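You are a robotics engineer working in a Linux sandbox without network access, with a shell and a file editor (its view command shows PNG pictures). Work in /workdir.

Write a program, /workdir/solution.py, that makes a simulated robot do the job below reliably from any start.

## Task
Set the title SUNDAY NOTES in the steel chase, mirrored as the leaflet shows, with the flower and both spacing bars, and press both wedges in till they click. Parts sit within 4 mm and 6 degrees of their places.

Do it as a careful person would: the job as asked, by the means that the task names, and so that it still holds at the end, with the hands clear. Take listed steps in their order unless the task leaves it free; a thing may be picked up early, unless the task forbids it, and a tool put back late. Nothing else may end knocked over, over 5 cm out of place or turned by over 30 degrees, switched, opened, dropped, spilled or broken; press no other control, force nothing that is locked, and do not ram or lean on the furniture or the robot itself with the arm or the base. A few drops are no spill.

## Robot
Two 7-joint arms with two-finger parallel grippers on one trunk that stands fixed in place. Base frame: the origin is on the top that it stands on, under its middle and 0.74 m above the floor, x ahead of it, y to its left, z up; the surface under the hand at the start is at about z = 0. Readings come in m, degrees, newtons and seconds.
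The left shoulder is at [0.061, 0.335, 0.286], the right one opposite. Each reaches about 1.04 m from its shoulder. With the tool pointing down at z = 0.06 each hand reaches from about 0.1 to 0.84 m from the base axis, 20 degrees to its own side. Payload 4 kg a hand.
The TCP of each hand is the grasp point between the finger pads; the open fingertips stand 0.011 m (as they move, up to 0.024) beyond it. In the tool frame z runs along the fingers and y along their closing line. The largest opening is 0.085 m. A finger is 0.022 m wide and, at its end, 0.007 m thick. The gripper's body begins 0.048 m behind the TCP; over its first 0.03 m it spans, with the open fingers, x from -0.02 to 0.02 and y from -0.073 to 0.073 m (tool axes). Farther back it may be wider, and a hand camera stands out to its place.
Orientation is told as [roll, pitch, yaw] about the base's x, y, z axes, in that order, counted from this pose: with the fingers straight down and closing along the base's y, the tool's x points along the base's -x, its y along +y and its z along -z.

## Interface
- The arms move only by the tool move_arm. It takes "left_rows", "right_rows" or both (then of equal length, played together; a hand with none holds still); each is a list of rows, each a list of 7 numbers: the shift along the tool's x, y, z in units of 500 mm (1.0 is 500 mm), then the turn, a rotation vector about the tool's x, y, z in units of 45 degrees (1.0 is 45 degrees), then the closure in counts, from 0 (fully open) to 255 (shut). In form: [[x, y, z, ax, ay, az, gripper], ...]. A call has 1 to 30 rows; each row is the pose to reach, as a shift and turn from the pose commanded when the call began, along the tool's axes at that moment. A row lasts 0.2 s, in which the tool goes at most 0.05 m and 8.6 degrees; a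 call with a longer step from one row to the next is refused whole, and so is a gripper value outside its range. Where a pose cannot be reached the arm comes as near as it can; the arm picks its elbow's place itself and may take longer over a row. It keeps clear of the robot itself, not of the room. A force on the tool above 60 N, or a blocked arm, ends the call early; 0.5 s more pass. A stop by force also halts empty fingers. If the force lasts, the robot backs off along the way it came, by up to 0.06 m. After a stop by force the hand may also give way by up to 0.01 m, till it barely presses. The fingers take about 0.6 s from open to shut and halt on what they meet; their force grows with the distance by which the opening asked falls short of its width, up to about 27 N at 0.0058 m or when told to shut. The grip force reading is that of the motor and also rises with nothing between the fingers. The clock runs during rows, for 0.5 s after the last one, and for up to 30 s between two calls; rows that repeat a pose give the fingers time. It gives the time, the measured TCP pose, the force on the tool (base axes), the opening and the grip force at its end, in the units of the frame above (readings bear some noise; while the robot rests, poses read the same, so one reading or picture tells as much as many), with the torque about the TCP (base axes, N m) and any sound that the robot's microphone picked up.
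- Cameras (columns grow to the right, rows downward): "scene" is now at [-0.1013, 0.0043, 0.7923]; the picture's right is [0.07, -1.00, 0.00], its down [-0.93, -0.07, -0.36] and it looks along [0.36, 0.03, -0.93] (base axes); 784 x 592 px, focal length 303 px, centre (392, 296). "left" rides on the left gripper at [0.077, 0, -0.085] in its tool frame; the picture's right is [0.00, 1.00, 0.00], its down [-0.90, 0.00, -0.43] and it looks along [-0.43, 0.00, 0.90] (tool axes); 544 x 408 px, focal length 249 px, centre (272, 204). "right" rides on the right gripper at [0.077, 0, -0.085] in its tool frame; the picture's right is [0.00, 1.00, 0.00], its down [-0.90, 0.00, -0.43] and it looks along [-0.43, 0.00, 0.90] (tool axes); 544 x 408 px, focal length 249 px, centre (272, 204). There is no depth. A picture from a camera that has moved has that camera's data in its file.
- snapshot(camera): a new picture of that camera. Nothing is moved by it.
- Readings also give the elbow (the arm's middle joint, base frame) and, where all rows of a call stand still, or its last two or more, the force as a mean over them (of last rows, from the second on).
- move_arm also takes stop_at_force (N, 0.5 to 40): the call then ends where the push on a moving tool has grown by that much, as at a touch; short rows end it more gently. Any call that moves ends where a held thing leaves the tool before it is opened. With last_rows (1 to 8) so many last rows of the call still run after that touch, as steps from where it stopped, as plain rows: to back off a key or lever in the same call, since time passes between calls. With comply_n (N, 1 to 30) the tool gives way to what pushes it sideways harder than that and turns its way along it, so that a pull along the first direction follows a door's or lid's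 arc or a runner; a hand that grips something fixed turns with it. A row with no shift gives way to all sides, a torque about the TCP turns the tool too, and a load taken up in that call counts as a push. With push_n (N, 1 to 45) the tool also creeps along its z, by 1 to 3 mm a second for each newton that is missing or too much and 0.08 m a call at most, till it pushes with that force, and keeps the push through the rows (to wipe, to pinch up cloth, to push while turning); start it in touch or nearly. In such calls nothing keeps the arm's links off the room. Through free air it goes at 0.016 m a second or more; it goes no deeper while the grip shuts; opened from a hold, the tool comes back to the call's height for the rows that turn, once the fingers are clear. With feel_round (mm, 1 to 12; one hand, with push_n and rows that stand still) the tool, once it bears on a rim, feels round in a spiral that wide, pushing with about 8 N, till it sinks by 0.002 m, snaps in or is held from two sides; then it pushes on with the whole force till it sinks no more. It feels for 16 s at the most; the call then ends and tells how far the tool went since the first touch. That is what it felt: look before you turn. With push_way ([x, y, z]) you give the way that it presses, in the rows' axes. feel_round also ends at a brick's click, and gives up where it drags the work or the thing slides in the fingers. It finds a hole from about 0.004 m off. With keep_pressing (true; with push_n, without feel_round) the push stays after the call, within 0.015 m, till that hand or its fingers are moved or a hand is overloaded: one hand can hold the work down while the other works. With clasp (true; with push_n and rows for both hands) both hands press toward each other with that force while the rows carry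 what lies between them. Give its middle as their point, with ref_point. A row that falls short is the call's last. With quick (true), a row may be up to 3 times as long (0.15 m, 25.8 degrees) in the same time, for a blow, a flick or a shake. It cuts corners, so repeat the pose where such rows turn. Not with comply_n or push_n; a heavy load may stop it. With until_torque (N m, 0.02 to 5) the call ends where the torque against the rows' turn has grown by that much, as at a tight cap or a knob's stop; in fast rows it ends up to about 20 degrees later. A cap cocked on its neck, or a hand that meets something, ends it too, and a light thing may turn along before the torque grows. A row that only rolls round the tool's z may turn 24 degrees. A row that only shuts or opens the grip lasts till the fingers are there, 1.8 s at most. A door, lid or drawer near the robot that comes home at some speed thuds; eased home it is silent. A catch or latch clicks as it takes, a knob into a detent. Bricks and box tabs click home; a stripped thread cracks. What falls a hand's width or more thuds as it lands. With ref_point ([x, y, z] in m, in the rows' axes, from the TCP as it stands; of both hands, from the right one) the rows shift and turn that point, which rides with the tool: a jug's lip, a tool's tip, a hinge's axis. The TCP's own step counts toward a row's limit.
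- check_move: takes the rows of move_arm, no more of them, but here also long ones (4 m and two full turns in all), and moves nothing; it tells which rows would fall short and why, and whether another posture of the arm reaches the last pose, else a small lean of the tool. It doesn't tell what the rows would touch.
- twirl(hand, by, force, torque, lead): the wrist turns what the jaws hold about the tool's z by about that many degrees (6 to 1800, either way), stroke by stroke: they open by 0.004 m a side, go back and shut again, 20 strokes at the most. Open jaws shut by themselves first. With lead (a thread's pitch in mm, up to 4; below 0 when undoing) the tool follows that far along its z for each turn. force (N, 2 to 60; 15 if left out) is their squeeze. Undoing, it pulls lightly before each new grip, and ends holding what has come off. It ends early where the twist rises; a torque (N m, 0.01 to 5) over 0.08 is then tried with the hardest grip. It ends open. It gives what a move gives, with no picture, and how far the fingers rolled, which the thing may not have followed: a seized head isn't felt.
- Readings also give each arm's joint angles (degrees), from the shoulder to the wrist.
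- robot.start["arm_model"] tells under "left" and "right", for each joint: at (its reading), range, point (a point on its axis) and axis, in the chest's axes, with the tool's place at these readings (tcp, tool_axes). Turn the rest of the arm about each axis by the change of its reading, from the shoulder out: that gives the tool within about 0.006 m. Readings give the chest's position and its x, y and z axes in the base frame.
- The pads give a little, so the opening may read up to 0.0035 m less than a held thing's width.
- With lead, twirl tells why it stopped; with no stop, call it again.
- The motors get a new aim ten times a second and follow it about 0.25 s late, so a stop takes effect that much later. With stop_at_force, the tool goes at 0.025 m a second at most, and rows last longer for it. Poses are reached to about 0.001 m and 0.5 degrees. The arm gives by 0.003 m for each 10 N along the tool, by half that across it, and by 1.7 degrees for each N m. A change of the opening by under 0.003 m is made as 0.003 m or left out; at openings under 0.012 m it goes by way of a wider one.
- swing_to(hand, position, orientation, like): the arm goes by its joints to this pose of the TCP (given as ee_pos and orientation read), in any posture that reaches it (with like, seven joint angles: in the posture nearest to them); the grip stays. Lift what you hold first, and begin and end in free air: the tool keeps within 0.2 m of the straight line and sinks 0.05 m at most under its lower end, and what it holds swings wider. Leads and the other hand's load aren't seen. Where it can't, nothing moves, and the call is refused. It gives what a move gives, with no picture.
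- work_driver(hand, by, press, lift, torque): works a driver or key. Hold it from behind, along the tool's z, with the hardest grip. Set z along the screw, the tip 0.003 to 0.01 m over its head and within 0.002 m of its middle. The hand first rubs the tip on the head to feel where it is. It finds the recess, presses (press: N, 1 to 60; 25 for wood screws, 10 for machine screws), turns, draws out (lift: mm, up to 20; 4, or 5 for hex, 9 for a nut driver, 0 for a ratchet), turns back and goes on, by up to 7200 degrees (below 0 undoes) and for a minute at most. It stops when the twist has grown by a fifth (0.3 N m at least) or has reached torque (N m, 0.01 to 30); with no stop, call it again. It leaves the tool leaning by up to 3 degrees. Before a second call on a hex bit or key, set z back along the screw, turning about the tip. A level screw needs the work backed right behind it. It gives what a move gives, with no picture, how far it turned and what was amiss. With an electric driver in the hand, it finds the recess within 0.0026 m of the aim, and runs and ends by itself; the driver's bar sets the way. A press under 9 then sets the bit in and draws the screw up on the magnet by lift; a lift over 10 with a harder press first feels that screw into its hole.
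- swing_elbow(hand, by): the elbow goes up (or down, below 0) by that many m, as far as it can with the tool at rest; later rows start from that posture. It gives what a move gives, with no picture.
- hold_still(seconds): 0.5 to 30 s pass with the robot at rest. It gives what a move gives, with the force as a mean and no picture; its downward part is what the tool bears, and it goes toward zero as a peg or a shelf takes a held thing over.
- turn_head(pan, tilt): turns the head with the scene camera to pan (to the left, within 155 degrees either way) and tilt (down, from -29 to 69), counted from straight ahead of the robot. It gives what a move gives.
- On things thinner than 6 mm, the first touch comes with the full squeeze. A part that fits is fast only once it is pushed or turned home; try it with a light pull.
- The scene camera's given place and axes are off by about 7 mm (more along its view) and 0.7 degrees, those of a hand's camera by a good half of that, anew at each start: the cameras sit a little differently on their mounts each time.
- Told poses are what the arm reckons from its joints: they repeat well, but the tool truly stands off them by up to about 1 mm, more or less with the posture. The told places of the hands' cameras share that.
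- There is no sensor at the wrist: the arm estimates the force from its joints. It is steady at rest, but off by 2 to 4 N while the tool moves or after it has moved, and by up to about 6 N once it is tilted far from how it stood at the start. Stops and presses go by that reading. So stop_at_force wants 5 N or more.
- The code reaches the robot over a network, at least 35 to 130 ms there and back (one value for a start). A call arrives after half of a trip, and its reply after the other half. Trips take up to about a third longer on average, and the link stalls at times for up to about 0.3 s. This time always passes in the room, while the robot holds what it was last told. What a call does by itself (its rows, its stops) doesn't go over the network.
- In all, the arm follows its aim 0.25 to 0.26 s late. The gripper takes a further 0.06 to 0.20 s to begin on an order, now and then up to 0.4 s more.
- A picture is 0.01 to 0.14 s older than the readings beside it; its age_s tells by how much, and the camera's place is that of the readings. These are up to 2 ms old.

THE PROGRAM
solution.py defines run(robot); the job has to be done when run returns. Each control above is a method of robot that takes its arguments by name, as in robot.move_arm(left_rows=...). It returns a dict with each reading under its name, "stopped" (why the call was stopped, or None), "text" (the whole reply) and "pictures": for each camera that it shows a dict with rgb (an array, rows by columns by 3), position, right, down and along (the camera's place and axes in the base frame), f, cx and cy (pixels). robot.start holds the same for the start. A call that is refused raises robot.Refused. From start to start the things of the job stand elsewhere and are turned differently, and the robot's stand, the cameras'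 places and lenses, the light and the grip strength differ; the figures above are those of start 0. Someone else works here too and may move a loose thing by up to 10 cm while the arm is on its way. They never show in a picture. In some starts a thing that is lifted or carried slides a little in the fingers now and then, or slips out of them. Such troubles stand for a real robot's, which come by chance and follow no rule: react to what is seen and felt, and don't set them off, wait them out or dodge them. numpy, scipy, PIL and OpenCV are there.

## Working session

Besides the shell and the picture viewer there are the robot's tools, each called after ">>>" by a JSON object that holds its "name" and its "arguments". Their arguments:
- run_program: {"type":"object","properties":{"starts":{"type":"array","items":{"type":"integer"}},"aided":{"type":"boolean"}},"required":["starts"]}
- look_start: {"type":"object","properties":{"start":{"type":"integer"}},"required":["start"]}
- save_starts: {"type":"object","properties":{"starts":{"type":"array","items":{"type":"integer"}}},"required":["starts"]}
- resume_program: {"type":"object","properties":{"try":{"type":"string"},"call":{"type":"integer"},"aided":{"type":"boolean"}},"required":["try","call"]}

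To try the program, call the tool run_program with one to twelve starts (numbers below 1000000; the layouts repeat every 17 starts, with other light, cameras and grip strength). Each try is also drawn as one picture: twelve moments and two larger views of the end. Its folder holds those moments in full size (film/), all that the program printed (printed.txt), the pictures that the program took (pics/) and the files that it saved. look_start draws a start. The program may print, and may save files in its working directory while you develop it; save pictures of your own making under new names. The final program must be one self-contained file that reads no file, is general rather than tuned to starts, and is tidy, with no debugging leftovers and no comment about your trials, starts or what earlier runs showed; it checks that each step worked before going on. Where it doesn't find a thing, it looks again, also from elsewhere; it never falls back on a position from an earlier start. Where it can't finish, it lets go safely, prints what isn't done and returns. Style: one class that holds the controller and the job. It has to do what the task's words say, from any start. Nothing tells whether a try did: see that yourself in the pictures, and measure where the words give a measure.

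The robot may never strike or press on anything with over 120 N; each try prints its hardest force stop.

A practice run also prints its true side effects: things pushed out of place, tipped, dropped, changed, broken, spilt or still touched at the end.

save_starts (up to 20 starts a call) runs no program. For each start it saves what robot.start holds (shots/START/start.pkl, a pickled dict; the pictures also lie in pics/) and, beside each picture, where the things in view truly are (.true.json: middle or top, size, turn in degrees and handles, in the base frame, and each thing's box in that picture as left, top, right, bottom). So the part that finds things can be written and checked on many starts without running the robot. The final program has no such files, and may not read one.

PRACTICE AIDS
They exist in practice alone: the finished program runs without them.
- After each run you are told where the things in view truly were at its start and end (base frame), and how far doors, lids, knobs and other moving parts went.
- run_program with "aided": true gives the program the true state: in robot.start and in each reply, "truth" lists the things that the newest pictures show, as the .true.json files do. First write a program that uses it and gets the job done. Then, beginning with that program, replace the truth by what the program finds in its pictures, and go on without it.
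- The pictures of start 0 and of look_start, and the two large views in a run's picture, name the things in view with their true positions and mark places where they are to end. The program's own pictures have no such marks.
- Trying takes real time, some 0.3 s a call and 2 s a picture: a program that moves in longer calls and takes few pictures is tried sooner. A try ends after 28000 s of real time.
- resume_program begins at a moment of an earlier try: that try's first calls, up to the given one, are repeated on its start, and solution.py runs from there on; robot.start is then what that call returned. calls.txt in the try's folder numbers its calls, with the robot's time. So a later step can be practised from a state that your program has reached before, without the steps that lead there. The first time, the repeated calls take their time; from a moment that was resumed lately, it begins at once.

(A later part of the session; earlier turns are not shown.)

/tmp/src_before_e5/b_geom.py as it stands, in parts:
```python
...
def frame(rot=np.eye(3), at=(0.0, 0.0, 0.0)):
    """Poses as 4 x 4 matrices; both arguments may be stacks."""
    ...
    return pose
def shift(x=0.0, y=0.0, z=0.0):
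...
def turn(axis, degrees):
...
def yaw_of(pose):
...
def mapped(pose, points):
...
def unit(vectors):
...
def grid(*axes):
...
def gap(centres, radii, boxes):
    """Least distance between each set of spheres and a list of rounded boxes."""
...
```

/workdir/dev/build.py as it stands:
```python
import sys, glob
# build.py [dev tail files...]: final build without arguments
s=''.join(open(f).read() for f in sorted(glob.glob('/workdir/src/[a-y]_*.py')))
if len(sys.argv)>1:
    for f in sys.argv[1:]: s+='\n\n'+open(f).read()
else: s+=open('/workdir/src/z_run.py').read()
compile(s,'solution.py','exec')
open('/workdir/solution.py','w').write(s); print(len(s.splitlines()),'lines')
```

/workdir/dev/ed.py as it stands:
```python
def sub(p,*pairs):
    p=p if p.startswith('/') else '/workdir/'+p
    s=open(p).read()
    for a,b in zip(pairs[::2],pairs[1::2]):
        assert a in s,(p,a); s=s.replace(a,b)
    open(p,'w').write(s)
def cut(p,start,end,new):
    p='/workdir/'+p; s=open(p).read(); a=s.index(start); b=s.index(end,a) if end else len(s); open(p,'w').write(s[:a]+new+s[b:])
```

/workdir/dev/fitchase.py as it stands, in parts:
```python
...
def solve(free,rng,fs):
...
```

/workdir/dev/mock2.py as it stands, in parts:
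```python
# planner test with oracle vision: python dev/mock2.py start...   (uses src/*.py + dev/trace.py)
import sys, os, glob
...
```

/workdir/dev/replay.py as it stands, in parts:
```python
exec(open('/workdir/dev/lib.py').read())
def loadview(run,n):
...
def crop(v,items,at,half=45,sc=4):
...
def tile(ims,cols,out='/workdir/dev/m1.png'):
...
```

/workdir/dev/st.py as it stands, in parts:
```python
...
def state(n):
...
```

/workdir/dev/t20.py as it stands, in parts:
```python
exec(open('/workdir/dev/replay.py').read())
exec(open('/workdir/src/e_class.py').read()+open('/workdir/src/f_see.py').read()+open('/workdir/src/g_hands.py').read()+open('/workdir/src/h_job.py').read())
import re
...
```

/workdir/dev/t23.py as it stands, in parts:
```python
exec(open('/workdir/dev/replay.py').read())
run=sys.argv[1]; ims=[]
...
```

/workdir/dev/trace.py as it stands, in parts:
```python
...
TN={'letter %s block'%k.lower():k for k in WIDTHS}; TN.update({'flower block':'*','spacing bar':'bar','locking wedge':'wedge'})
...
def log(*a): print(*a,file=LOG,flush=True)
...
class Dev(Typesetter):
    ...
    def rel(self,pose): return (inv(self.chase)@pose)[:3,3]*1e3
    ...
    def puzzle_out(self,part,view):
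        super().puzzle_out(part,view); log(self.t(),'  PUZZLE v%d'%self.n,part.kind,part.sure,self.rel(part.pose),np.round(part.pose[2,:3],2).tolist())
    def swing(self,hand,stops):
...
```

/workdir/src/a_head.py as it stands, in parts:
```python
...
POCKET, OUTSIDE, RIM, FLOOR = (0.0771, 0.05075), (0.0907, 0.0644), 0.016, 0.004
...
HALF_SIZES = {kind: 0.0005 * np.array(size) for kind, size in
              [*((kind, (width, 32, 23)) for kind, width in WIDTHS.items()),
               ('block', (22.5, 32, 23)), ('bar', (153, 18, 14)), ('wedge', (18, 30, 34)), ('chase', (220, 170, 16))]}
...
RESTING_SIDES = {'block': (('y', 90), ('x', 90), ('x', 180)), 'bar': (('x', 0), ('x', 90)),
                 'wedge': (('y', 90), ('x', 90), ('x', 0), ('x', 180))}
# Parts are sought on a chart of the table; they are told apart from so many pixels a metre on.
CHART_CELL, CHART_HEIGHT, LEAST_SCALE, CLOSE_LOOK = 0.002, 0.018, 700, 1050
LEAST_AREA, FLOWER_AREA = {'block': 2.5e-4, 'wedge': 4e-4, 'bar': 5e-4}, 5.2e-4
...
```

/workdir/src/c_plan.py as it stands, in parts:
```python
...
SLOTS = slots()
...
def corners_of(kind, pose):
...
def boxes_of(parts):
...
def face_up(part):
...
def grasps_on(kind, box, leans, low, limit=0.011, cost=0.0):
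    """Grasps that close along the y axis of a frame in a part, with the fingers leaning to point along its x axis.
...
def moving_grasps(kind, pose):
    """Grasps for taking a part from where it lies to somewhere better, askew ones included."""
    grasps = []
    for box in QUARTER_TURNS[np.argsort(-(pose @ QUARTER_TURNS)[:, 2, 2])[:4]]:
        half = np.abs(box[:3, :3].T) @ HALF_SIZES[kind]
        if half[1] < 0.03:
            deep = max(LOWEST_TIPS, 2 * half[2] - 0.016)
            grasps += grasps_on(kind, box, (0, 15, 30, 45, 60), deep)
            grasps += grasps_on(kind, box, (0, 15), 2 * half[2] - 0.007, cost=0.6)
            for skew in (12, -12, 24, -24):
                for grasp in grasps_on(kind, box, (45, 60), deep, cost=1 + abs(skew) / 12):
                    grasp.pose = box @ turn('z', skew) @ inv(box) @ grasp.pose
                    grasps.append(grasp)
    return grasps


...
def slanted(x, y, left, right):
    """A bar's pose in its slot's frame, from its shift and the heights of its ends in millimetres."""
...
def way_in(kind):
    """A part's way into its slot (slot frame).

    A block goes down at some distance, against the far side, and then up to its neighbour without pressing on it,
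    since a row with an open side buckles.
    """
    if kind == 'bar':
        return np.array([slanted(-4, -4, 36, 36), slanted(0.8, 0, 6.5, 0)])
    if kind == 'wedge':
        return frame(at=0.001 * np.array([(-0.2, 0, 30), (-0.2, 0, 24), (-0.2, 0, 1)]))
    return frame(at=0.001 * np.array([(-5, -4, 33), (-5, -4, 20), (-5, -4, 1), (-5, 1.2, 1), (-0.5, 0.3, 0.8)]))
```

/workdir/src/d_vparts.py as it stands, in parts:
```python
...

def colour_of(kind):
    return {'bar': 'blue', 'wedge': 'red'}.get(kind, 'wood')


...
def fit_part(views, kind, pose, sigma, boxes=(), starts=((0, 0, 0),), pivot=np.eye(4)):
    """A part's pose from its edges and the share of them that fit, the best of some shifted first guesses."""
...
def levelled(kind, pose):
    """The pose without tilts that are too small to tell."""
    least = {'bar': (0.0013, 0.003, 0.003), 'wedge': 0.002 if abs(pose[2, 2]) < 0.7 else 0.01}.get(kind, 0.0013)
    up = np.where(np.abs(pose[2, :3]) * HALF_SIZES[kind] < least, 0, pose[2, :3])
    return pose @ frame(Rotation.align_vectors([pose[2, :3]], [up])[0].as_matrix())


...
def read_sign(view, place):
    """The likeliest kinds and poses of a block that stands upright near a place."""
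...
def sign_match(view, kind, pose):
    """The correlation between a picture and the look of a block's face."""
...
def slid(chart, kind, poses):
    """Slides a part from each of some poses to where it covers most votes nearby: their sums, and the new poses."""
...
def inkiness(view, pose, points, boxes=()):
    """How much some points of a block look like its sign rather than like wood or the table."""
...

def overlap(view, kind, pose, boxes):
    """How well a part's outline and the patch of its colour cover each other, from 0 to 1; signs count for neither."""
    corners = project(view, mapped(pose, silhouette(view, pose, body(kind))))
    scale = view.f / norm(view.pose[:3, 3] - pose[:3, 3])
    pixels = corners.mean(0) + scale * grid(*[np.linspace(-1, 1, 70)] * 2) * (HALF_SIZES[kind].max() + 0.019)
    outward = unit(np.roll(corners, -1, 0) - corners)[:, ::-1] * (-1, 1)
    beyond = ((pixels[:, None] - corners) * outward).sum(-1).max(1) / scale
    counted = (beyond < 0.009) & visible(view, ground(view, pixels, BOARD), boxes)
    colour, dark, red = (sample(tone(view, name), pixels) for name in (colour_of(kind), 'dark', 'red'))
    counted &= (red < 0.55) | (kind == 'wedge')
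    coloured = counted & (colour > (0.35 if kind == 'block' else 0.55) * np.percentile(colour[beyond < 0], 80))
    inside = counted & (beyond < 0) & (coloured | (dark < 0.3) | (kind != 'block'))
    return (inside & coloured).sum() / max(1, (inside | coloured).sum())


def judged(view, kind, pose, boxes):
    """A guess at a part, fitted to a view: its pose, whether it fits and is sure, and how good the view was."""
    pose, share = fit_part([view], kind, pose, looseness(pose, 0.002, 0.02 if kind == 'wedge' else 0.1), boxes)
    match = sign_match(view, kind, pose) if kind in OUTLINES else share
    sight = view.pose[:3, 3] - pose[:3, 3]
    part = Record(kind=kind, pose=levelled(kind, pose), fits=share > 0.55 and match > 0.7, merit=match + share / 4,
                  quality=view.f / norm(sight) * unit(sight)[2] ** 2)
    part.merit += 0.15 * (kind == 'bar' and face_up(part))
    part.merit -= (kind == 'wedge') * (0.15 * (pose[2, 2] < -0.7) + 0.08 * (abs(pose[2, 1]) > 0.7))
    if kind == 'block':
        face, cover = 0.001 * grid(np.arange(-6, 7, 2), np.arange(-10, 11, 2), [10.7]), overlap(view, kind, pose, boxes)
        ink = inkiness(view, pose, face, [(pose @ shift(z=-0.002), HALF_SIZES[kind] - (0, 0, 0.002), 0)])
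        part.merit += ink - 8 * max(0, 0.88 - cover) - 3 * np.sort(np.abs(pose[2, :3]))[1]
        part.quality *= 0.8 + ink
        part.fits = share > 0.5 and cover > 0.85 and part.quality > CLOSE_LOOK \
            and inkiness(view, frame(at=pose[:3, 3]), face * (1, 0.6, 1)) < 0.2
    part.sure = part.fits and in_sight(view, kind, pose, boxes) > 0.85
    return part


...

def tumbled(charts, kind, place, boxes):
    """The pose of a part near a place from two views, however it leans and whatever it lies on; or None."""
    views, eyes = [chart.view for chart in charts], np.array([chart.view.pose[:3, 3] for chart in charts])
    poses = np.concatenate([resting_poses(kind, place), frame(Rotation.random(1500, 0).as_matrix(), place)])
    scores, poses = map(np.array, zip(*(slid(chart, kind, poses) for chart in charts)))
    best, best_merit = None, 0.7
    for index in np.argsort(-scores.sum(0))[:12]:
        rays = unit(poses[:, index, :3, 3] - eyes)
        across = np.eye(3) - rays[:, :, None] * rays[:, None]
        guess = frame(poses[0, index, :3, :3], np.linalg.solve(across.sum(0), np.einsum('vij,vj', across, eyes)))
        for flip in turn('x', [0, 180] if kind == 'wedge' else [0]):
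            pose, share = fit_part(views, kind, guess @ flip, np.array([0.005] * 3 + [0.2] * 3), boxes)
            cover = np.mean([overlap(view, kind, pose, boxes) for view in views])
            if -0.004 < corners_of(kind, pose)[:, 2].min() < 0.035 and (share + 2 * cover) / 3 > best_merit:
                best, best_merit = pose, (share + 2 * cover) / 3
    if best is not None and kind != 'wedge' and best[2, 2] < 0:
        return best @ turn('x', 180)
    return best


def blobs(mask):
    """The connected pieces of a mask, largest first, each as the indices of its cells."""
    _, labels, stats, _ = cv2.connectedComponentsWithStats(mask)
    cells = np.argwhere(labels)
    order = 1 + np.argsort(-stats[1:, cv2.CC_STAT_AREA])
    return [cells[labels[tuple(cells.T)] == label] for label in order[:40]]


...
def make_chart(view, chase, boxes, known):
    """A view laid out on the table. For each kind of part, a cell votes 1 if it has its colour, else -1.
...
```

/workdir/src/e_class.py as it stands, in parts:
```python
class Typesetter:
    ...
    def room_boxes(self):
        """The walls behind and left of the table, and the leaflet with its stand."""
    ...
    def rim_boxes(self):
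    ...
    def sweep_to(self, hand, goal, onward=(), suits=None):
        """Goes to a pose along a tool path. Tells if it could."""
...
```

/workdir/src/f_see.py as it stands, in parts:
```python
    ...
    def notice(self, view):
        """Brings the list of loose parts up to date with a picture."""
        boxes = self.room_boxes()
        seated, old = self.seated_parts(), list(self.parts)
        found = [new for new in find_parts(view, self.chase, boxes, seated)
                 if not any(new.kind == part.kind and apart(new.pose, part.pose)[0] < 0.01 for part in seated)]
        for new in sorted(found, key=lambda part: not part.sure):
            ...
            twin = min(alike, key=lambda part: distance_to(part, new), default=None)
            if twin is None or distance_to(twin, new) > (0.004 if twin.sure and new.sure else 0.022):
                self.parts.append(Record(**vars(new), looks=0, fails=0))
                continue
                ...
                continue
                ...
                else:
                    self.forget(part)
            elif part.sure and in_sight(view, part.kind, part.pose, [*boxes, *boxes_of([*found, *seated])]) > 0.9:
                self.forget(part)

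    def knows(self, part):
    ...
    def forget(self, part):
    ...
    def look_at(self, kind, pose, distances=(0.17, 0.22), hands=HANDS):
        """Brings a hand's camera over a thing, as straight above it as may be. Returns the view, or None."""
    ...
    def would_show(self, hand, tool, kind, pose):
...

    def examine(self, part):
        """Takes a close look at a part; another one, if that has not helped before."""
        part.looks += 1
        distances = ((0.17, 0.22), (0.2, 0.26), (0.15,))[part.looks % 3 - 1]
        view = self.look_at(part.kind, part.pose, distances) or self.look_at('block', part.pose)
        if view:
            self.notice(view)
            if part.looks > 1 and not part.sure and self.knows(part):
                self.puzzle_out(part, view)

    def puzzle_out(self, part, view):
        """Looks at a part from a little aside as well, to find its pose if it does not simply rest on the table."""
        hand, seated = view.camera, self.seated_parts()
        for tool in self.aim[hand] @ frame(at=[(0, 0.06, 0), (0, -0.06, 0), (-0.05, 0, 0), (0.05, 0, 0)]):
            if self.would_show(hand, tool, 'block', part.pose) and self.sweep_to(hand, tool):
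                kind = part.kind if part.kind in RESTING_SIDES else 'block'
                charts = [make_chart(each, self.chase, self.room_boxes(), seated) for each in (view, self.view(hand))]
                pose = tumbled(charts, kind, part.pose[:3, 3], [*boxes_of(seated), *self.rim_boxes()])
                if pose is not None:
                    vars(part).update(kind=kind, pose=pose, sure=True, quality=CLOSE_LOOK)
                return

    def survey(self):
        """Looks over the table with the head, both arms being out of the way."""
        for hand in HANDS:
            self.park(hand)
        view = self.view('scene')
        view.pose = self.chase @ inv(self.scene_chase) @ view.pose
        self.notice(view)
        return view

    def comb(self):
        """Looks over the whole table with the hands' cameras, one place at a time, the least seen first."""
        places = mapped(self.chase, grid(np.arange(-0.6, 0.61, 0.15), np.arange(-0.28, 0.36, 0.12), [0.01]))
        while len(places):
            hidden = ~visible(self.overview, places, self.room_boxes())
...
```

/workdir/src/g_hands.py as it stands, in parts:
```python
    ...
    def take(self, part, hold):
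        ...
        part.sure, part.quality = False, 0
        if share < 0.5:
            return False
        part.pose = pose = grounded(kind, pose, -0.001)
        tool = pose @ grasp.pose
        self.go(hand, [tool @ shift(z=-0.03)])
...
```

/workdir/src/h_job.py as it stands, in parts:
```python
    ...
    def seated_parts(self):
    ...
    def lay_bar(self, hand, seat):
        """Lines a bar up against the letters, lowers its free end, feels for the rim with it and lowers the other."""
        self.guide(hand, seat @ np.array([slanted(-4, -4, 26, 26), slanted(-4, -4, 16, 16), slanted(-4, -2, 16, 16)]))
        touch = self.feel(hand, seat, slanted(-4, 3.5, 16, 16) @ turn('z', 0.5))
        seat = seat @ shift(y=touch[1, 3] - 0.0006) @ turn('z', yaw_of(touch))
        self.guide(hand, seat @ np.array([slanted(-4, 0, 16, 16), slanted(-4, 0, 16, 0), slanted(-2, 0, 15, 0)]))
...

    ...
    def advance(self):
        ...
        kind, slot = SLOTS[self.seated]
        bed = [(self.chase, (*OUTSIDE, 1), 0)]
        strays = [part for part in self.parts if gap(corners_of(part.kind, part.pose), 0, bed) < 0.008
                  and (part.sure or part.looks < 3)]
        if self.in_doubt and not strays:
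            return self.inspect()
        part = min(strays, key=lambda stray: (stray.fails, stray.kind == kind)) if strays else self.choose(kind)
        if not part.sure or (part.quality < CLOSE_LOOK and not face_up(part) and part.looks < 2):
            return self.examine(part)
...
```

```bash
cd /workdir; cat > dev/e7.py <<'E'
import sys; sys.path.insert(0,'/workdir/dev')
from ed import *
cut('src/d_vparts.py','def tumbled(','def blobs(','''def leaning_poses(kind, place):
    """The ways in which a part may lean on something at a place."""
    if kind == 'bar':
        yaw, pitch, roll = grid(np.arange(0, 180, 4), np.arange(-15, 16, 7.5), np.arange(0, 180, 30)).T
        return shift(*place) @ turn('z', yaw) @ turn('y', pitch) @ turn('x', roll)
    yaw, roll = grid(np.arange(0, 180, 10), np.arange(0, 180, 15)).T
    return np.concatenate([shift(*place) @ turn('z', yaw) @ turn('x', roll) @ turn(axis, 90) for axis in 'xyz'])


def tumbled(charts, kind, place, boxes):
    """The kind and pose of a part near a place from several views, however it lies; the pose is None if none fits."""
    views, eyes = [chart.view for chart in charts], np.array([chart.view.pose[:3, 3] for chart in charts])
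    sigma = np.array([0.005] * 3 + [0.2] * 3)
    scores, poses = map(np.array, zip(*(slid(chart, kind, leaning_poses(kind, place)) for chart in charts)))
    best, best_merit = None, 0.7
    for index in np.argsort(-scores.sum(0))[:10]:
        rays = unit(poses[:, index, :3, 3] - eyes)
        across = np.eye(3) - rays[:, :, None] * rays[:, None]
        guess = frame(poses[0, index, :3, :3], np.linalg.solve(across.sum(0), np.einsum('vij,vj', across, eyes)))
        for flip in turn('x', [0, 180] if kind == 'wedge' else [0]):
            pose, share = fit_part(views, kind, guess @ flip, sigma, boxes)
            merit = (share + 2 * np.mean([overlap(view, kind, pose, boxes) for view in views])) / 3
            if -0.004 < corners_of(kind, pose)[:, 2].min() < 0.035 and merit > best_merit:
                best, best_merit = pose, merit
    for letter, guess in read_sign(views[0], place) if kind == 'block' else ():
        pose, share = fit_part(views, letter, guess, sigma, boxes)
        if share > 0.55 and min(sign_match(view, letter, pose) for view in views) > 0.7:
            return letter, levelled(letter, pose)
    if best is None or kind == 'wedge':
        return kind, best if best is None else levelled(kind, best)
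    if kind == 'bar':
        return kind, levelled(kind, max(best @ turn('x', [0, 180]), key=lambda pose: pose[2, 2]))
    return kind, levelled(kind, max(best @ turn('y', [0, 90, 180, 270]),
                                    key=lambda pose: max(face_ink(view, pose) for view in views) + pose[2, 2] / 50))


''')
sub('src/d_vparts.py','''def overlap(view, kind, pose, boxes):''','''def face_ink(view, pose):
    return inkiness(view, pose, FACE, [(pose @ shift(z=-0.002), HALF_SIZES['block'] - (0, 0, 0.002), 0)])


def overlap(view, kind, pose, boxes):''',
'''        face, cover = 0.001 * grid(np.arange(-6, 7, 2), np.arange(-10, 11, 2), [10.7]), overlap(view, kind, pose, boxes)
        ink = inkiness(view, pose, face, [(pose @ shift(z=-0.002), HALF_SIZES[kind] - (0, 0, 0.002), 0)])
''','''        ink, cover = face_ink(view, pose), overlap(view, kind, pose, boxes)
''','face * (1, 0.6, 1)','FACE * (1, 0.6, 1)',
'''def colour_of(kind):''','''FACE = 0.001 * grid(np.arange(-6, 7, 2), np.arange(-10, 11, 2), [10.7])


def colour_of(kind):''')
cut('src/f_see.py','    def examine(','    def survey(','''    def examine(self, part):
        """Takes a close look at a part, and more from other sides if it may not simply stand on the table."""
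        part.looks += 1
        distances = ((0.17, 0.22), (0.2, 0.26), (0.15,))[part.looks % 3 - 1]
        view = self.look_at(part.kind, part.pose, distances) or self.look_at('block', part.pose)
        if view:
            self.notice(view)
            if self.knows(part) and (self.suspect(part) if part.sure else part.looks > 1):
                self.puzzle_out(part, view)

    def in_the_way(self, part):
        return gap(corners_of(part.kind, part.pose), 0, [(self.chase, (*OUTSIDE, 1), 0)]) < 0.008

    def suspect(self, part):
        """Whether one view is too little to go by for a part."""
        return part.quality < ALL_ROUND and (part.fails or self.in_the_way(part) or not face_up(part))

    def puzzle_out(self, part, view):
        """Finds a part's pose from views all round it, however it leans and whatever it lies on."""
        hand, views, pivot = view.camera, [view], shift(*part.pose[:3, 3])
        start = inv(pivot) @ self.aim[hand]
        for azimuth in turn('z', yaw_of(start) + np.array([0, 120, 240])):
            for tool in pivot @ azimuth @ turn('x', [20, 12]) @ inv(azimuth) @ start:
                if self.would_show(hand, tool, 'block', part.pose) and self.sweep_to(hand, tool):
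                    views.append(self.view(hand))
                    break
        known = [*self.seated_parts(), *(each for each in self.parts if each.sure and each is not part)]
        charts = [make_chart(view, self.chase, self.room_boxes(), known) for view in views]
        if len(charts) > 1:
            kind, pose = tumbled(charts, part.kind if part.kind in RESTING_SIDES else 'block', part.pose[:3, 3],
                                 [*boxes_of(known), *self.rim_boxes()])
            if pose is not None:
                vars(part).update(kind=kind, pose=pose, sure=True, quality=ALL_ROUND)

''')
sub('src/f_see.py',"(0.004 if twin.sure and new.sure else 0.022):","(0.004 if new.sure and twin.sure\n                                                        and twin.quality < ALL_ROUND else 0.022):")
sub('src/a_head.py',"CHART_CELL, CHART_HEIGHT, LEAST_SCALE, CLOSE_LOOK = 0.002, 0.018, 700, 1050","CHART_CELL, CHART_HEIGHT, LEAST_SCALE, CLOSE_LOOK, ALL_ROUND = 0.002, 0.018, 700, 1050, 10000")
sub('src/h_job.py','''        bed = [(self.chase, (*OUTSIDE, 1), 0)]
        strays = [part for part in self.parts if gap(corners_of(part.kind, part.pose), 0, bed) < 0.008
                  and (part.sure or part.looks < 3)]
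''','''        strays = [part for part in self.parts if self.in_the_way(part) and (part.sure or part.looks < 3)]
''',"(part.quality < CLOSE_LOOK and not face_up(part) and part.looks < 2)","(self.suspect(part) and part.looks < 2)",
"slanted(-4, -4, 26, 26), slanted(-4, -4, 16, 16), slanted(-4, -2, 16, 16)","slanted(-4, -8, 26, 26), slanted(-4, -8, 16, 16), slanted(-4, -2, 16, 16)",
'''        seat = seat @ shift(y=touch''','''        if touch[2, 3] > 0.018:
            raise RuntimeError('the bar rests on something')
        seat = seat @ shift(y=touch''')
sub('src/c_plan.py',"slanted(-4, -4, 36, 36)","slanted(-4, -8, 36, 36)",
'''            grasps += grasps_on(kind, box, (0, 15), 2 * half[2] - 0.007, cost=0.6)
''','''            grasps += grasps_on(kind, box, (0, 15), 2 * half[2] - 0.007, cost=0.6)
            if kind == 'bar':
                grasps += grasps_on(kind, box, (0, 20, -20), 2 * half[2] - 0.007, -0.07, 1.5)
''')
sub('src/g_hands.py','''        if share < 0.5:
            return False
''','''        if share < 0.5:
            part.fails, part.looks = part.fails + 1, 0
            return False
''','''        self.forget(part)
        if kind == 'bar' and''','''        self.forget(part)
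        if kind == 'block' and 0.016 < self.state[hand + '_grip_width'] < 0.034:
            self.load[hand].width = self.state[hand + '_grip_width']
        if kind == 'bar' and''')
sub('dev/trace.py','''        super().puzzle_out(part,view); log(self.t(),'  PUZZLE v%d'%self.n,part.kind,part.sure,self.rel(part.pose),np.round(part.pose[2,:3],2).tolist())''',
'''        n=self.n; a=(part.kind,part.pose.copy()); c=time.process_time(); super().puzzle_out(part,view); tr=self.truth(view.camera,part)
        pickle.dump(dict(views=list(range(n,self.n+1)),kind=a[0],pose=a[1],known=[p for p in self.parts if p.sure and p is not part],truth=tr),open('p%03d.pkl'%n,'wb'))
        log(self.t(),'  PUZZLE v%d-%d'%(n,self.n),a[0],'->',part.kind,part.quality==ALL_ROUND,self.rel(part.pose),np.round(part.pose[2,:3],2).tolist(),'tilt %.0f'%np.degrees(np.arccos(part.pose[2,2].clip(-1,1))),tr and ('true',TN[tr['name']],self.rel(shift(*tr['centre'])),round(tr['tilt'])),'cpu %.0f'%(time.process_time()-c))
    def truth(self,camera,part):
        t=[x for x in self.state.get('truth') or [] if x['name'] in TN and colour_of(TN[x['name']])==colour_of(part.kind)]
        return min(t,key=lambda x:norm(x['centre']-part.pose[:3,3]),default=None)''')
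E
python dev/e7.py; cat > dev/t24.py <<'E'
exec(open('/workdir/dev/replay.py').read())
ims=[]
for run,ns,kind,xy in [('23:31',(34,35),'block',(49.9,78.9)),('23:31',(38,39),'block',(49.9,78.9))]+[(a.split(',')[0],tuple(map(int,a.split(',')[1:3])),a.split(',')[3],tuple(map(float,a.split(',')[4:]))) for a in sys.argv[1:]]:
    V=[loadview(run,n) for n in ns]; ch=V[0].e['chase']; P=mapped(ch,[(xy[0]/1e3,xy[1]/1e3,0.014)])[0]
    known=[Record(kind=k,pose=ch@s) for k,s in SLOTS[:V[0].e['seated']]]
    middle, half = np.add(OUTSIDE, POCKET) / 2, np.subtract(OUTSIDE, POCKET) / 2
    rim=[(ch@shift(s*middle[0],0,RIM/2),(half[0],OUTSIDE[1],RIM/2),0) for s in (-1,1)]+[(ch@shift(0,s*middle[1],RIM/2),(OUTSIDE[0],half[1],RIM/2),0) for s in (-1,1)]
    t=time.time(); k,p=tumbled([make_chart(v,ch,[],known) for v in V],kind,P,boxes_of(known)+rim)
    print(run,ns,k,p is not None and ((inv(ch)@p)[:3,3]*1e3,np.round(p[2,:3],2)),'%.1f s'%(time.time()-t))
    for v in V: ims.append(crop(v,[(k,p)] if p is not None else [],P,*([132,1] if kind=='bar' else [44,3])))
tile(ims,6)
E
grep -h PUZZLE runs/023_start27/trace.txt runs/023_start20/trace.txt
```

```text
 329   PUZZLE v46 block True [-155.    76.    20.3] [0.14, 0.98, 0.16]
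 501   PUZZLE v69 block True [-48.6 147.8  17.1] [0.91, 0.11, 0.39]
1120   PUZZLE v148 bar True [-40.7   6.6  28.7] [-0.0, 0.71, 0.71]
 705   PUZZLE v101 bar True [-78.3  21.   19.4] [0.18, -0.06, 0.98]
 986   PUZZLE v142 wedge True [-65.9  35.1  29.1] [-0.69, 0.03, 0.72]
1042   PUZZLE v149 wedge True [-65.7  35.9  29.1] [0.72, -0.03, 0.7]
1062   PUZZLE v153 wedge True [-65.5  35.4  28.4] [0.68, -0.02, 0.74]
```

```bash
cd /workdir; python dev/t24.py 23:27,45,46,block,-155,76 23:27,68,69,block,-48,147 23:27,147,148,bar,-40,6 23:20,100,101,bar,-78,21 23:20,141,142,wedge,-66,35 23:20,148,149,wedge,-66,35 23:20,152,153,wedge,-66,35
```

```text
23:31 (34, 35) block (array([48.9731, 78.3226, 19.283 ]), array([ 0.  , -0.76,  0.65])) 0.7 s
23:31 (38, 39) block (array([49.2669, 77.9746, 18.3697]), array([-0.  , -0.7 ,  0.71])) 0.7 s
23:27 (45, 46) block (array([-155.9513,   77.7361,   21.6222]), array([0.12, 0.99, 0.  ])) 0.7 s
23:27 (68, 69) block (array([-47.901 , 149.0076,  17.4074]), array([-0.32, -0.11, -0.94])) 0.7 s
23:27 (147, 148) bar (array([-40.5497,   6.5807,  28.8145]), array([-0.  ,  0.71,  0.7 ])) 1.4 s
23:20 (100, 101) bar (array([-78.2   ,  21.6478,  21.3196]), array([-0.19, -0.  ,  0.98])) 1.4 s
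23:20 (141, 142) wedge (array([-65.9139,  35.0719,  29.0426]), array([0., 0., 1.])) 1.1 s
23:20 (148, 149) wedge (array([-65.7518,  35.8936,  29.2218]), array([-0., -0.,  1.])) 1.1 s
23:20 (152, 153) wedge (array([-65.5284,  35.3684,  28.3349]), array([ 0., -0.,  1.])) 1.1 s
```

View /workdir/dev/m1.png

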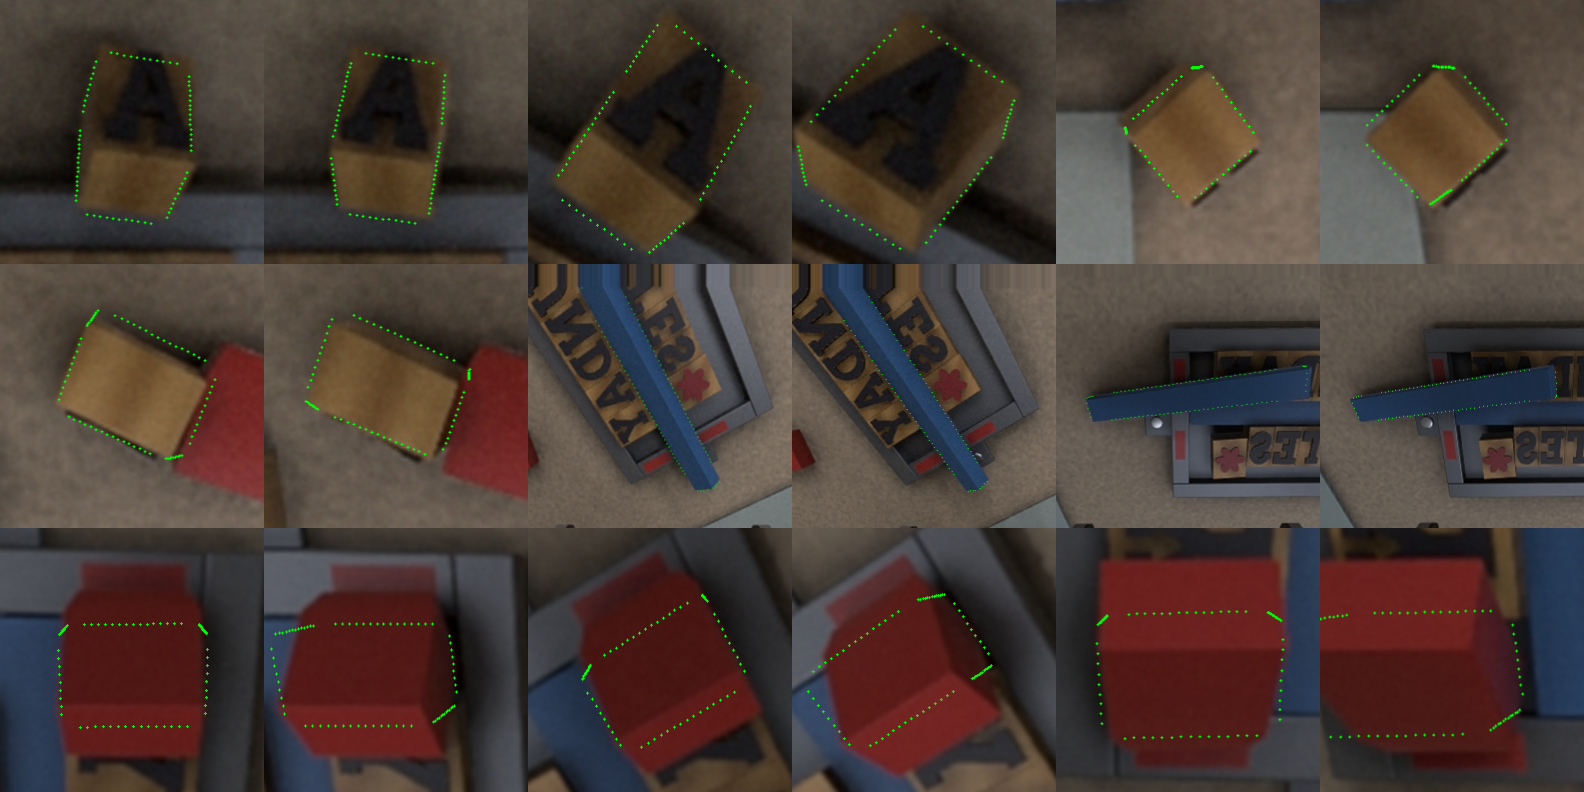

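```bash
cd /workdir; python - <<'E'
import sys; sys.path.insert(0,'/workdir/dev')
from ed import *
sub('src/d_vparts.py',"0.002 if abs(pose[2, 2]) < 0.7 else 0.01}","0.002 if abs(pose[2, 2]) < 0.96 else 0.01}")
E
python dev/build.py dev/trace.py dev/drops.py
```

```text
2044 lines
```

>>> {"name": "run_program", "arguments": {"starts": [18,31,20,22,24,33], "aided": true}}

```text
start 18: the program ran to its end; ended at 1348 s after 988 calls; force stops 0; side effects: none; picture: runs/024_start18/film.png
truly, at the start (base frame, m): letter s block middle [0.264, -0.196, 0.012], turned 20.0 degrees; letter u block middle [0.225, 0.171, 0.012], turned -74.0 degrees; letter n block middle [0.144, -0.181, 0.012], turned -118.0 degrees; letter d block middle [0.534, 0.401, 0.012], turned 100.0 degrees; letter a block middle [0.397, 0.183, 0.012], turned 122.0 degrees; letter y block middle [0.274, -0.288, 0.012], turned -33.0 degrees; spacing bar middle [0.462, 0.305, 0.007], turned -133.0 degrees; letter n block middle [0.149, 0.01, 0.012], turned 65.0 degrees; letter o block middle [0.312, -0.077, 0.014], turned 30.0 degrees; letter t block middle [0.435, 0.067, 0.012], turned 9.0 degrees; letter e block middle [0.325, 0.446, 0.014], turned -144.0 degrees; letter s block middle [0.152, 0.244, 0.012], turned -128.0 degrees; flower block middle [0.309, -0.353, 0.012], turned -7.0 degrees; spacing bar middle [0.45, -0.049, 0.007], turned 128.0 degrees; locking wedge middle [0.41, 0.126, 0.009], turned -76.0 degrees; locking wedge middle [0.488, 0.145, 0.009], turned 40.0 degrees
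truly, at the end (base frame, m): letter s block middle [0.29, 0.072, 0.016], turned 90.0 degrees; letter u block middle [0.34, 0.003, 0.016], turned -90.0 degrees; letter n block middle [0.29, -0.015, 0.016], turned -90.0 degrees; letter d block middle [0.34, 0.051, 0.016], turned -90.0 degrees; letter a block middle [0.34, 0.073, 0.016], turned -90.0 degrees; letter y block middle [0.34, 0.097, 0.016], turned -90.0 degrees; spacing bar middle [0.264, 0.05, 0.011], turned 90.0 degrees; letter n block middle [0.34, 0.027, 0.016], turned -90.0 degrees; letter o block middle [0.29, 0.009, 0.016], turned 90.0 degrees; letter t block middle [0.29, 0.032, 0.016], turned -90.0 degrees; letter e block middle [0.29, 0.053, 0.016], turned -90.0 degrees; letter s block middle [0.34, -0.018, 0.016], turned 90.0 degrees; flower block middle [0.289, 0.095, 0.016], turned 90.0 degrees; spacing bar middle [0.315, 0.05, 0.011], turned -90.0 degrees; locking wedge middle [0.339, 0.118, 0.021], turned 90.0 degrees; locking wedge middle [0.289, 0.118, 0.021], turned 90.0 degrees
Trouble: the N is not in the left hand
Trouble: the bar is not in the left hand
The title is set, and both wedges have clicked.
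truth of 16 worst mm/yaw/tilt [  1.3   0.2 180. ] clicks 2
seated 16 time 1348 pictures 207 cpu 161

start 31: the program ran to its end; ended at 1512 s after 1148 calls; force stops 0; side effects: none; picture: runs/024_start31/film.png
truly, at the start (base frame, m): letter s block middle [0.548, -0.07, 0.012], turned -100.0 degrees; letter u block middle [0.687, 0.239, 0.012], turned 116.0 degrees; letter n block middle [0.466, 0.001, 0.012], turned 1.0 degrees; letter d block middle [0.652, -0.064, 0.012], turned -75.0 degrees; letter a block middle [0.617, -0.137, 0.012], turned 26.0 degrees; letter y block middle [0.637, 0.048, 0.016], turned -19.0 degrees; spacing bar middle [0.841, 0.291, 0.007], turned 132.0 degrees; letter n block middle [0.964, -0.136, 0.012], turned -29.0 degrees; letter o block middle [0.533, -0.15, 0.012], turned 26.0 degrees; letter t block middle [0.618, 0.171, 0.012], turned -82.0 degrees; letter e block middle [0.579, 0.042, 0.016], turned 29.0 degrees; letter s block middle [0.819, -0.201, 0.012], turned 68.0 degrees; flower block middle [0.224, 0.219, 0.012], turned 14.0 degrees; spacing bar middle [0.34, -0.103, 0.007], turned 35.0 degrees; locking wedge middle [0.455, -0.081, 0.009], turned -91.0 degrees; locking wedge middle [0.713, -0.026, 0.009], turned 151.0 degrees
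truly, at the end (base frame, m): letter s block middle [0.533, 0.01, 0.016], turned -180.0 degrees; letter u block middle [0.554, 0.01, 0.016], turned 180.0 degrees; letter n block middle [0.578, 0.01, 0.016], turned 180.0 degrees; letter d block middle [0.601, 0.01, 0.016], turned 180.0 degrees; letter a block middle [0.623, 0.01, 0.016], turned -180.0 degrees; letter y block middle [0.646, 0.01, 0.016], turned 180.0 degrees; spacing bar middle [0.6, 0.086, 0.011], turned 0.0 degrees; letter n block middle [0.536, 0.06, 0.016], turned 180.0 degrees; letter o block middle [0.559, 0.06, 0.016], turned 0.0 degrees; letter t block middle [0.582, 0.06, 0.016], turned -180.0 degrees; letter e block middle [0.603, 0.06, 0.016], turned -180.0 degrees; letter s block middle [0.623, 0.06, 0.016], turned 0.0 degrees; flower block middle [0.646, 0.06, 0.016], turned 180.0 degrees; spacing bar middle [0.6, 0.035, 0.011], turned 180.0 degrees; locking wedge middle [0.668, 0.011, 0.021], turned 0.0 degrees; locking wedge middle [0.668, 0.061, 0.021], turned 0.0 degrees
Trouble: the U is not in the left hand
Trouble: the block is not in the left hand
Trouble: the block is not in the left hand
The title is set, and both wedges have clicked.
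truth of 16 worst mm/yaw/tilt [  1.2   0.1 180. ] clicks 2
seated 16 time 1512 pictures 237 cpu 203

start 20: the program ran to its end; ended at 2054 s after 1453 calls; force stops 0; side effects: none; picture: runs/024_start20/film.png
truly, at the start (base frame, m): letter s block middle [0.5, -0.325, 0.012], turned -124.0 degrees; letter u block middle [0.168, 0.219, 0.015], turned 79.0 degrees; letter d block middle [0.171, 0.114, 0.012], turned -81.0 degrees; letter a block middle [0.341, 0.07, 0.012], turned 69.0 degrees; letter y block middle [0.289, -0.232, 0.017], turned -58.0 degrees; spacing bar middle [0.454, 0.316, 0.007], turned 61.0 degrees; letter n block middle [0.459, -0.005, 0.012], turned -130.0 degrees; letter o block middle [0.464, -0.445, 0.012], turned -134.0 degrees; letter t block middle [0.327, -0.009, 0.016], turned -25.0 degrees; letter e block middle [0.416, 0.054, 0.012], turned 50.0 degrees; letter s block middle [0.495, 0.188, 0.012], turned 41.0 degrees; flower block middle [0.394, -0.401, 0.015], turned 99.0 degrees; spacing bar middle [0.459, -0.142, 0.007], turned -58.0 degrees; locking wedge middle [0.442, 0.114, 0.009], turned 79.0 degrees; locking wedge middle [0.198, -0.211, 0.009], turned -103.0 degrees; leaflet middle [0.641, -0.077, 0.133], turned -86.0 degrees
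truly, at the end (base frame, m): letter s block middle [0.34, -0.117, 0.016], turned -90.0 degrees; letter u block middle [0.34, -0.096, 0.016], turned -90.0 degrees; letter n block middle [0.29, -0.115, 0.016], turned -90.0 degrees; letter d block middle [0.34, -0.049, 0.016], turned -90.0 degrees; letter a block middle [0.34, -0.027, 0.016], turned -90.0 degrees; letter y block middle [0.34, -0.003, 0.016], turned -90.0 degrees; spacing bar middle [0.315, -0.05, 0.011], turned -90.0 degrees; letter n block middle [0.34, -0.072, 0.016], turned -90.0 degrees; letter o block middle [0.29, -0.091, 0.016], turned -90.0 degrees; letter t block middle [0.29, -0.068, 0.016], turned -90.0 degrees; letter e block middle [0.289, -0.046, 0.016], turned -90.0 degrees; letter s block middle [0.289, -0.027, 0.016], turned 90.0 degrees; flower block middle [0.289, -0.005, 0.016], turned 90.0 degrees; spacing bar middle [0.264, -0.05, 0.011], turned -90.0 degrees; locking wedge middle [0.289, 0.018, 0.021], turned 90.0 degrees; locking wedge middle [0.339, 0.018, 0.021], turned -90.0 degrees
Trouble: the arm fell short
Trouble: the bar is not in the right hand
Trouble: stopped in row 12 (right hand): the held thing left the tool; the commanded pose is now the measured one
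Trouble: stopped in row 9 (right hand): the held thing left the tool; the commanded pose is now the measured one
Trouble: the E is not in the right hand
Trouble: stopped in row 1 (left hand): the held thing left the tool; the commanded pose is now the measured one
Trouble: the arm took another posture
Trouble: stopped in row 8 (right hand): the held thing left the tool; the commanded pose is now the measured one
Trouble: stopped in row 20 (left hand): the held thing left the tool; the commanded pose is now the measured one
The title is set, and both wedges have clicked.
truth of 16 worst mm/yaw/tilt [  1.2   0.2 180. ] clicks 2
seated 16 time 2053 pictures 303 cpu 245

start 22: the program ran to its end; ended at 1509 s after 1065 calls; force stops 0; side effects: none; picture: runs/024_start22/film.png
truly, at the start (base frame, m): letter s block middle [0.304, -0.089, 0.012], turned -135.0 degrees; letter u block middle [0.911, -0.065, 0.012], turned 60.0 degrees; letter n block middle [0.578, 0.047, 0.016], turned 98.0 degrees; letter d block middle [0.709, 0.169, 0.012], turned -137.0 degrees; letter a block middle [0.646, 0.162, 0.012], turned 92.0 degrees; letter y block middle [0.503, -0.093, 0.012], turned 108.0 degrees; spacing bar middle [0.907, -0.127, 0.007], turned -174.0 degrees; letter n block middle [0.727, 0.292, 0.012], turned -43.0 degrees; letter o block middle [0.451, -0.08, 0.012], turned -161.0 degrees; letter t block middle [0.436, 0.236, 0.012], turned 148.0 degrees; letter e block middle [0.893, 0.021, 0.017], turned 109.0 degrees; letter s block middle [1.016, 0.064, 0.012], turned 89.0 degrees; flower block middle [0.248, 0.12, 0.017], turned 37.0 degrees; spacing bar middle [0.163, -0.073, 0.007], turned 58.0 degrees; locking wedge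 middle [0.366, -0.143, 0.009], turned 128.0 degrees; locking wedge middle [0.65, -0.083, 0.009], turned 99.0 degrees
truly, at the end (base frame, m): letter s block middle [0.532, 0.01, 0.016], turned 0.0 degrees; letter u block middle [0.554, 0.01, 0.016], turned 180.0 degrees; letter n block middle [0.578, 0.01, 0.016], turned 180.0 degrees; letter d block middle [0.601, 0.01, 0.016], turned 180.0 degrees; letter a block middle [0.623, 0.01, 0.016], turned 180.0 degrees; letter y block middle [0.647, 0.01, 0.016], turned 180.0 degrees; spacing bar middle [0.6, 0.035, 0.011], turned 180.0 degrees; letter n block middle [0.535, 0.06, 0.016], turned 180.0 degrees; letter o block middle [0.559, 0.06, 0.016], turned 180.0 degrees; letter t block middle [0.582, 0.06, 0.016], turned 180.0 degrees; letter e block middle [0.603, 0.06, 0.016], turned 180.0 degrees; letter s block middle [0.623, 0.06, 0.016], turned 180.0 degrees; flower block middle [0.646, 0.06, 0.016], turned 0.0 degrees; spacing bar middle [0.6, 0.086, 0.011], turned -180.0 degrees; locking wedge middle [0.668, 0.061, 0.021], turned 180.0 degrees; locking wedge middle [0.668, 0.011, 0.021], turned 0.0 degrees
Trouble: stopped in row 5 (right hand): the held thing left the tool; the commanded pose is now the measured one
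Trouble: the arm fell short
Trouble: stopped in row 13 (left hand): the held thing left the tool; the commanded pose is now the measured one
Trouble: the bar is not in the left hand
The title is set, and both wedges have clicked.
truth of 16 worst mm/yaw/tilt [2.5 0.1 0. ] clicks 2
seated 16 time 1509 pictures 210 cpu 170

start 24: the program ran to its end; ended at 1125 s after 830 calls; force stops 0; side effects: none; picture: runs/024_start24/film.png
truly, at the start (base frame, m): letter s block middle [0.215, -0.091, 0.012], turned 85.0 degrees; letter u block middle [0.484, -0.053, 0.012], turned -82.0 degrees; letter n block middle [0.038, 0.13, 0.012], turned 36.0 degrees; letter d block middle [0.712, 0.233, 0.012], turned 7.0 degrees; letter a block middle [0.944, 0.031, 0.012], turned 152.0 degrees; letter y block middle [0.221, -0.143, 0.012], turned -95.0 degrees; spacing bar middle [0.843, -0.178, 0.007], turned -61.0 degrees; letter n block middle [0.668, -0.085, 0.015], turned -148.0 degrees; letter o block middle [0.101, -0.071, 0.012], turned -64.0 degrees; letter t block middle [0.537, 0.022, 0.016], turned 37.0 degrees; letter e block middle [0.719, 0.083, 0.017], turned 111.0 degrees; letter s block middle [0.776, 0.046, 0.017], turned 112.0 degrees; flower block middle [0.252, 0.207, 0.012], turned -111.0 degrees; spacing bar middle [0.374, -0.067, 0.007], turned 72.0 degrees; locking wedge middle [0.567, -0.097, 0.009], turned -56.0 degrees; locking wedge middle [0.471, 0.21, 0.009], turned 122.0 degrees
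truly, at the end (base frame, m): letter s block middle [0.432, 0.01, 0.016], turned 0.0 degrees; letter u block middle [0.453, 0.01, 0.016], turned 180.0 degrees; letter n block middle [0.435, 0.061, 0.016], turned 180.0 degrees; letter d block middle [0.5, 0.01, 0.016], turned 180.0 degrees; letter a block middle [0.523, 0.01, 0.016], turned 180.0 degrees; letter y block middle [0.546, 0.01, 0.016], turned 180.0 degrees; spacing bar middle [0.5, 0.086, 0.011], turned 180.0 degrees; letter n block middle [0.477, 0.01, 0.016], turned 180.0 degrees; letter o block middle [0.459, 0.061, 0.016], turned 0.0 degrees; letter t block middle [0.482, 0.061, 0.016], turned 180.0 degrees; letter e block middle [0.503, 0.061, 0.016], turned 180.0 degrees; letter s block middle [0.522, 0.061, 0.016], turned 0.0 degrees; flower block middle [0.544, 0.06, 0.016], turned 180.0 degrees; spacing bar middle [0.5, 0.036, 0.011], turned 0.0 degrees; locking wedge middle [0.568, 0.011, 0.021], turned -180.0 degrees; locking wedge middle [0.568, 0.061, 0.021], turned 180.0 degrees
The title is set, and both wedges have clicked.
truth of 16 worst mm/yaw/tilt [1.8 0.7 0. ] clicks 2
seated 16 time 1125 pictures 165 cpu 127

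start 33: the program ran to its end; ended at 1754 s after 1327 calls; force stops 0; side effects: none; picture: runs/024_start33/film.png
truly, at the start (base frame, m): letter s block middle [0.402, -0.26, 0.012], turned -78.0 degrees; letter u block middle [0.373, 0.348, 0.017], turned -49.0 degrees; letter n block middle [0.48, -0.253, 0.012], turned -48.0 degrees; letter d block middle [0.184, 0.243, 0.012], turned -2.0 degrees; letter a block middle [0.155, 0.305, 0.012], turned -126.0 degrees; letter y block middle [0.402, -0.014, 0.012], turned 11.0 degrees; spacing bar middle [0.509, 0.433, 0.007], turned 90.0 degrees; letter n block middle [0.335, 0.511, 0.017], turned -102.0 degrees; letter o block middle [0.462, 0.093, 0.012], turned 14.0 degrees; letter t block middle [0.3, 0.177, 0.016], turned -21.0 degrees; letter e block middle [0.402, 0.149, 0.012], turned -7.0 degrees; flower block middle [0.144, -0.005, 0.017], turned -55.0 degrees; spacing bar middle [0.509, -0.144, 0.007], turned -7.0 degrees; locking wedge middle [0.47, 0.168, 0.009], turned 146.0 degrees; locking wedge middle [0.466, 0.278, 0.009], turned -15.0 degrees; type board middle [0.305, 0.425, 0.003], turned -90.0 degrees
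truly, at the end (base frame, m): letter s block middle [0.34, 0.084, 0.016], turned 90.0 degrees; letter u block middle [0.34, 0.104, 0.016], turned -90.0 degrees; letter n block middle [0.289, 0.085, 0.016], turned -90.0 degrees; letter d block middle [0.34, 0.151, 0.016], turned -90.0 degrees; letter a block middle [0.34, 0.174, 0.016], turned -90.0 degrees; letter y block middle [0.339, 0.211, 0.016], turned -87.0 degrees; spacing bar middle [0.263, 0.15, 0.011], turned -90.0 degrees; letter n block middle [0.34, 0.128, 0.016], turned -90.0 degrees; letter o block middle [0.289, 0.109, 0.016], turned -90.0 degrees; letter t block middle [0.289, 0.132, 0.016], turned -89.0 degrees; letter e block middle [0.289, 0.153, 0.016], turned -89.0 degrees; letter s block middle [0.289, 0.173, 0.016], turned 91.0 degrees; flower block middle [0.288, 0.197, 0.016], turned -90.0 degrees; spacing bar middle [0.314, 0.15, 0.011], turned 91.0 degrees; locking wedge middle [0.329, 0.283, 0.009], turned -173.0 degrees; locking wedge middle [0.339, -0.025, 0.017], turned -90.0 degrees
in row 6 (right hand): the force on the tool changed by as much as was asked; the commanded pose now lies on the row's line, as far along as the tool got
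Trouble: stopped in row 6 (right hand): the force on the tool changed by as much as was asked; the commanded pose now lies on the row's line, as far along as the tool got
Trouble: stopped in row 5 (right hand): the force on the tool changed by as much as was asked; the commanded pose now lies on the row's line, as far along as the tool got
Trouble: stopped in row 6 (right hand): the force on the tool changed by as much as was asked; the commanded pose now lies on the row's line, as far along as the tool got
Trouble: stopped in row 6 (right hand): the force on the tool changed by as much as was asked; the commanded pose now lies on the row's line, as far along as the tool got
Trouble: stopped in row 6 (right hand): the force on the tool changed by as much as was asked; the commanded pose now lies on the row's line, as far along as the tool got
Trouble: stopped in row 6 (right hand): the force on the tool changed by as much as was asked; the commanded pose now lies on the row's line, as far along as the tool got
Trouble: stopped in row 6 (right hand): the force on the tool changed by as much as was asked; the commanded pose now lies on the row's line, as far along as the tool got
Trouble: stopped in row 6 (right hand): the force on the tool changed by as much as was asked; the commanded pose now lies on the row's line, as far along as the tool got
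Trouble: stopped in row 6 (right hand): the force on the tool changed by as much as was asked; the commanded pose now lies on the row's line, as far along as the tool got
Trouble: stopped in row 6 (right hand): the force on the tool changed by as much as was asked; the commanded pose now lies on the row's line, as far along as the tool got
Trouble: stopped in row 6 (right hand): the force on the tool changed by as much as was asked; the commanded pose now lies on the row's line, as far along as the tool got
Trouble: stopped in row 4 (left hand): the force on the tool changed by as much as was asked; the commanded pose now lies on the row's line, as far along as the tool got
Trouble: stopped in row 4 (left hand): the force on the tool changed by as much as was asked; the commanded pose now lies on the row's line, as far along as the tool got
Not set: Y, wedge, wedge
truth of 14 worst mm/yaw/tilt [ 14.6   3.1 180. ] clicks 0
seated 14 time 1754 pictures 268 cpu 171
```

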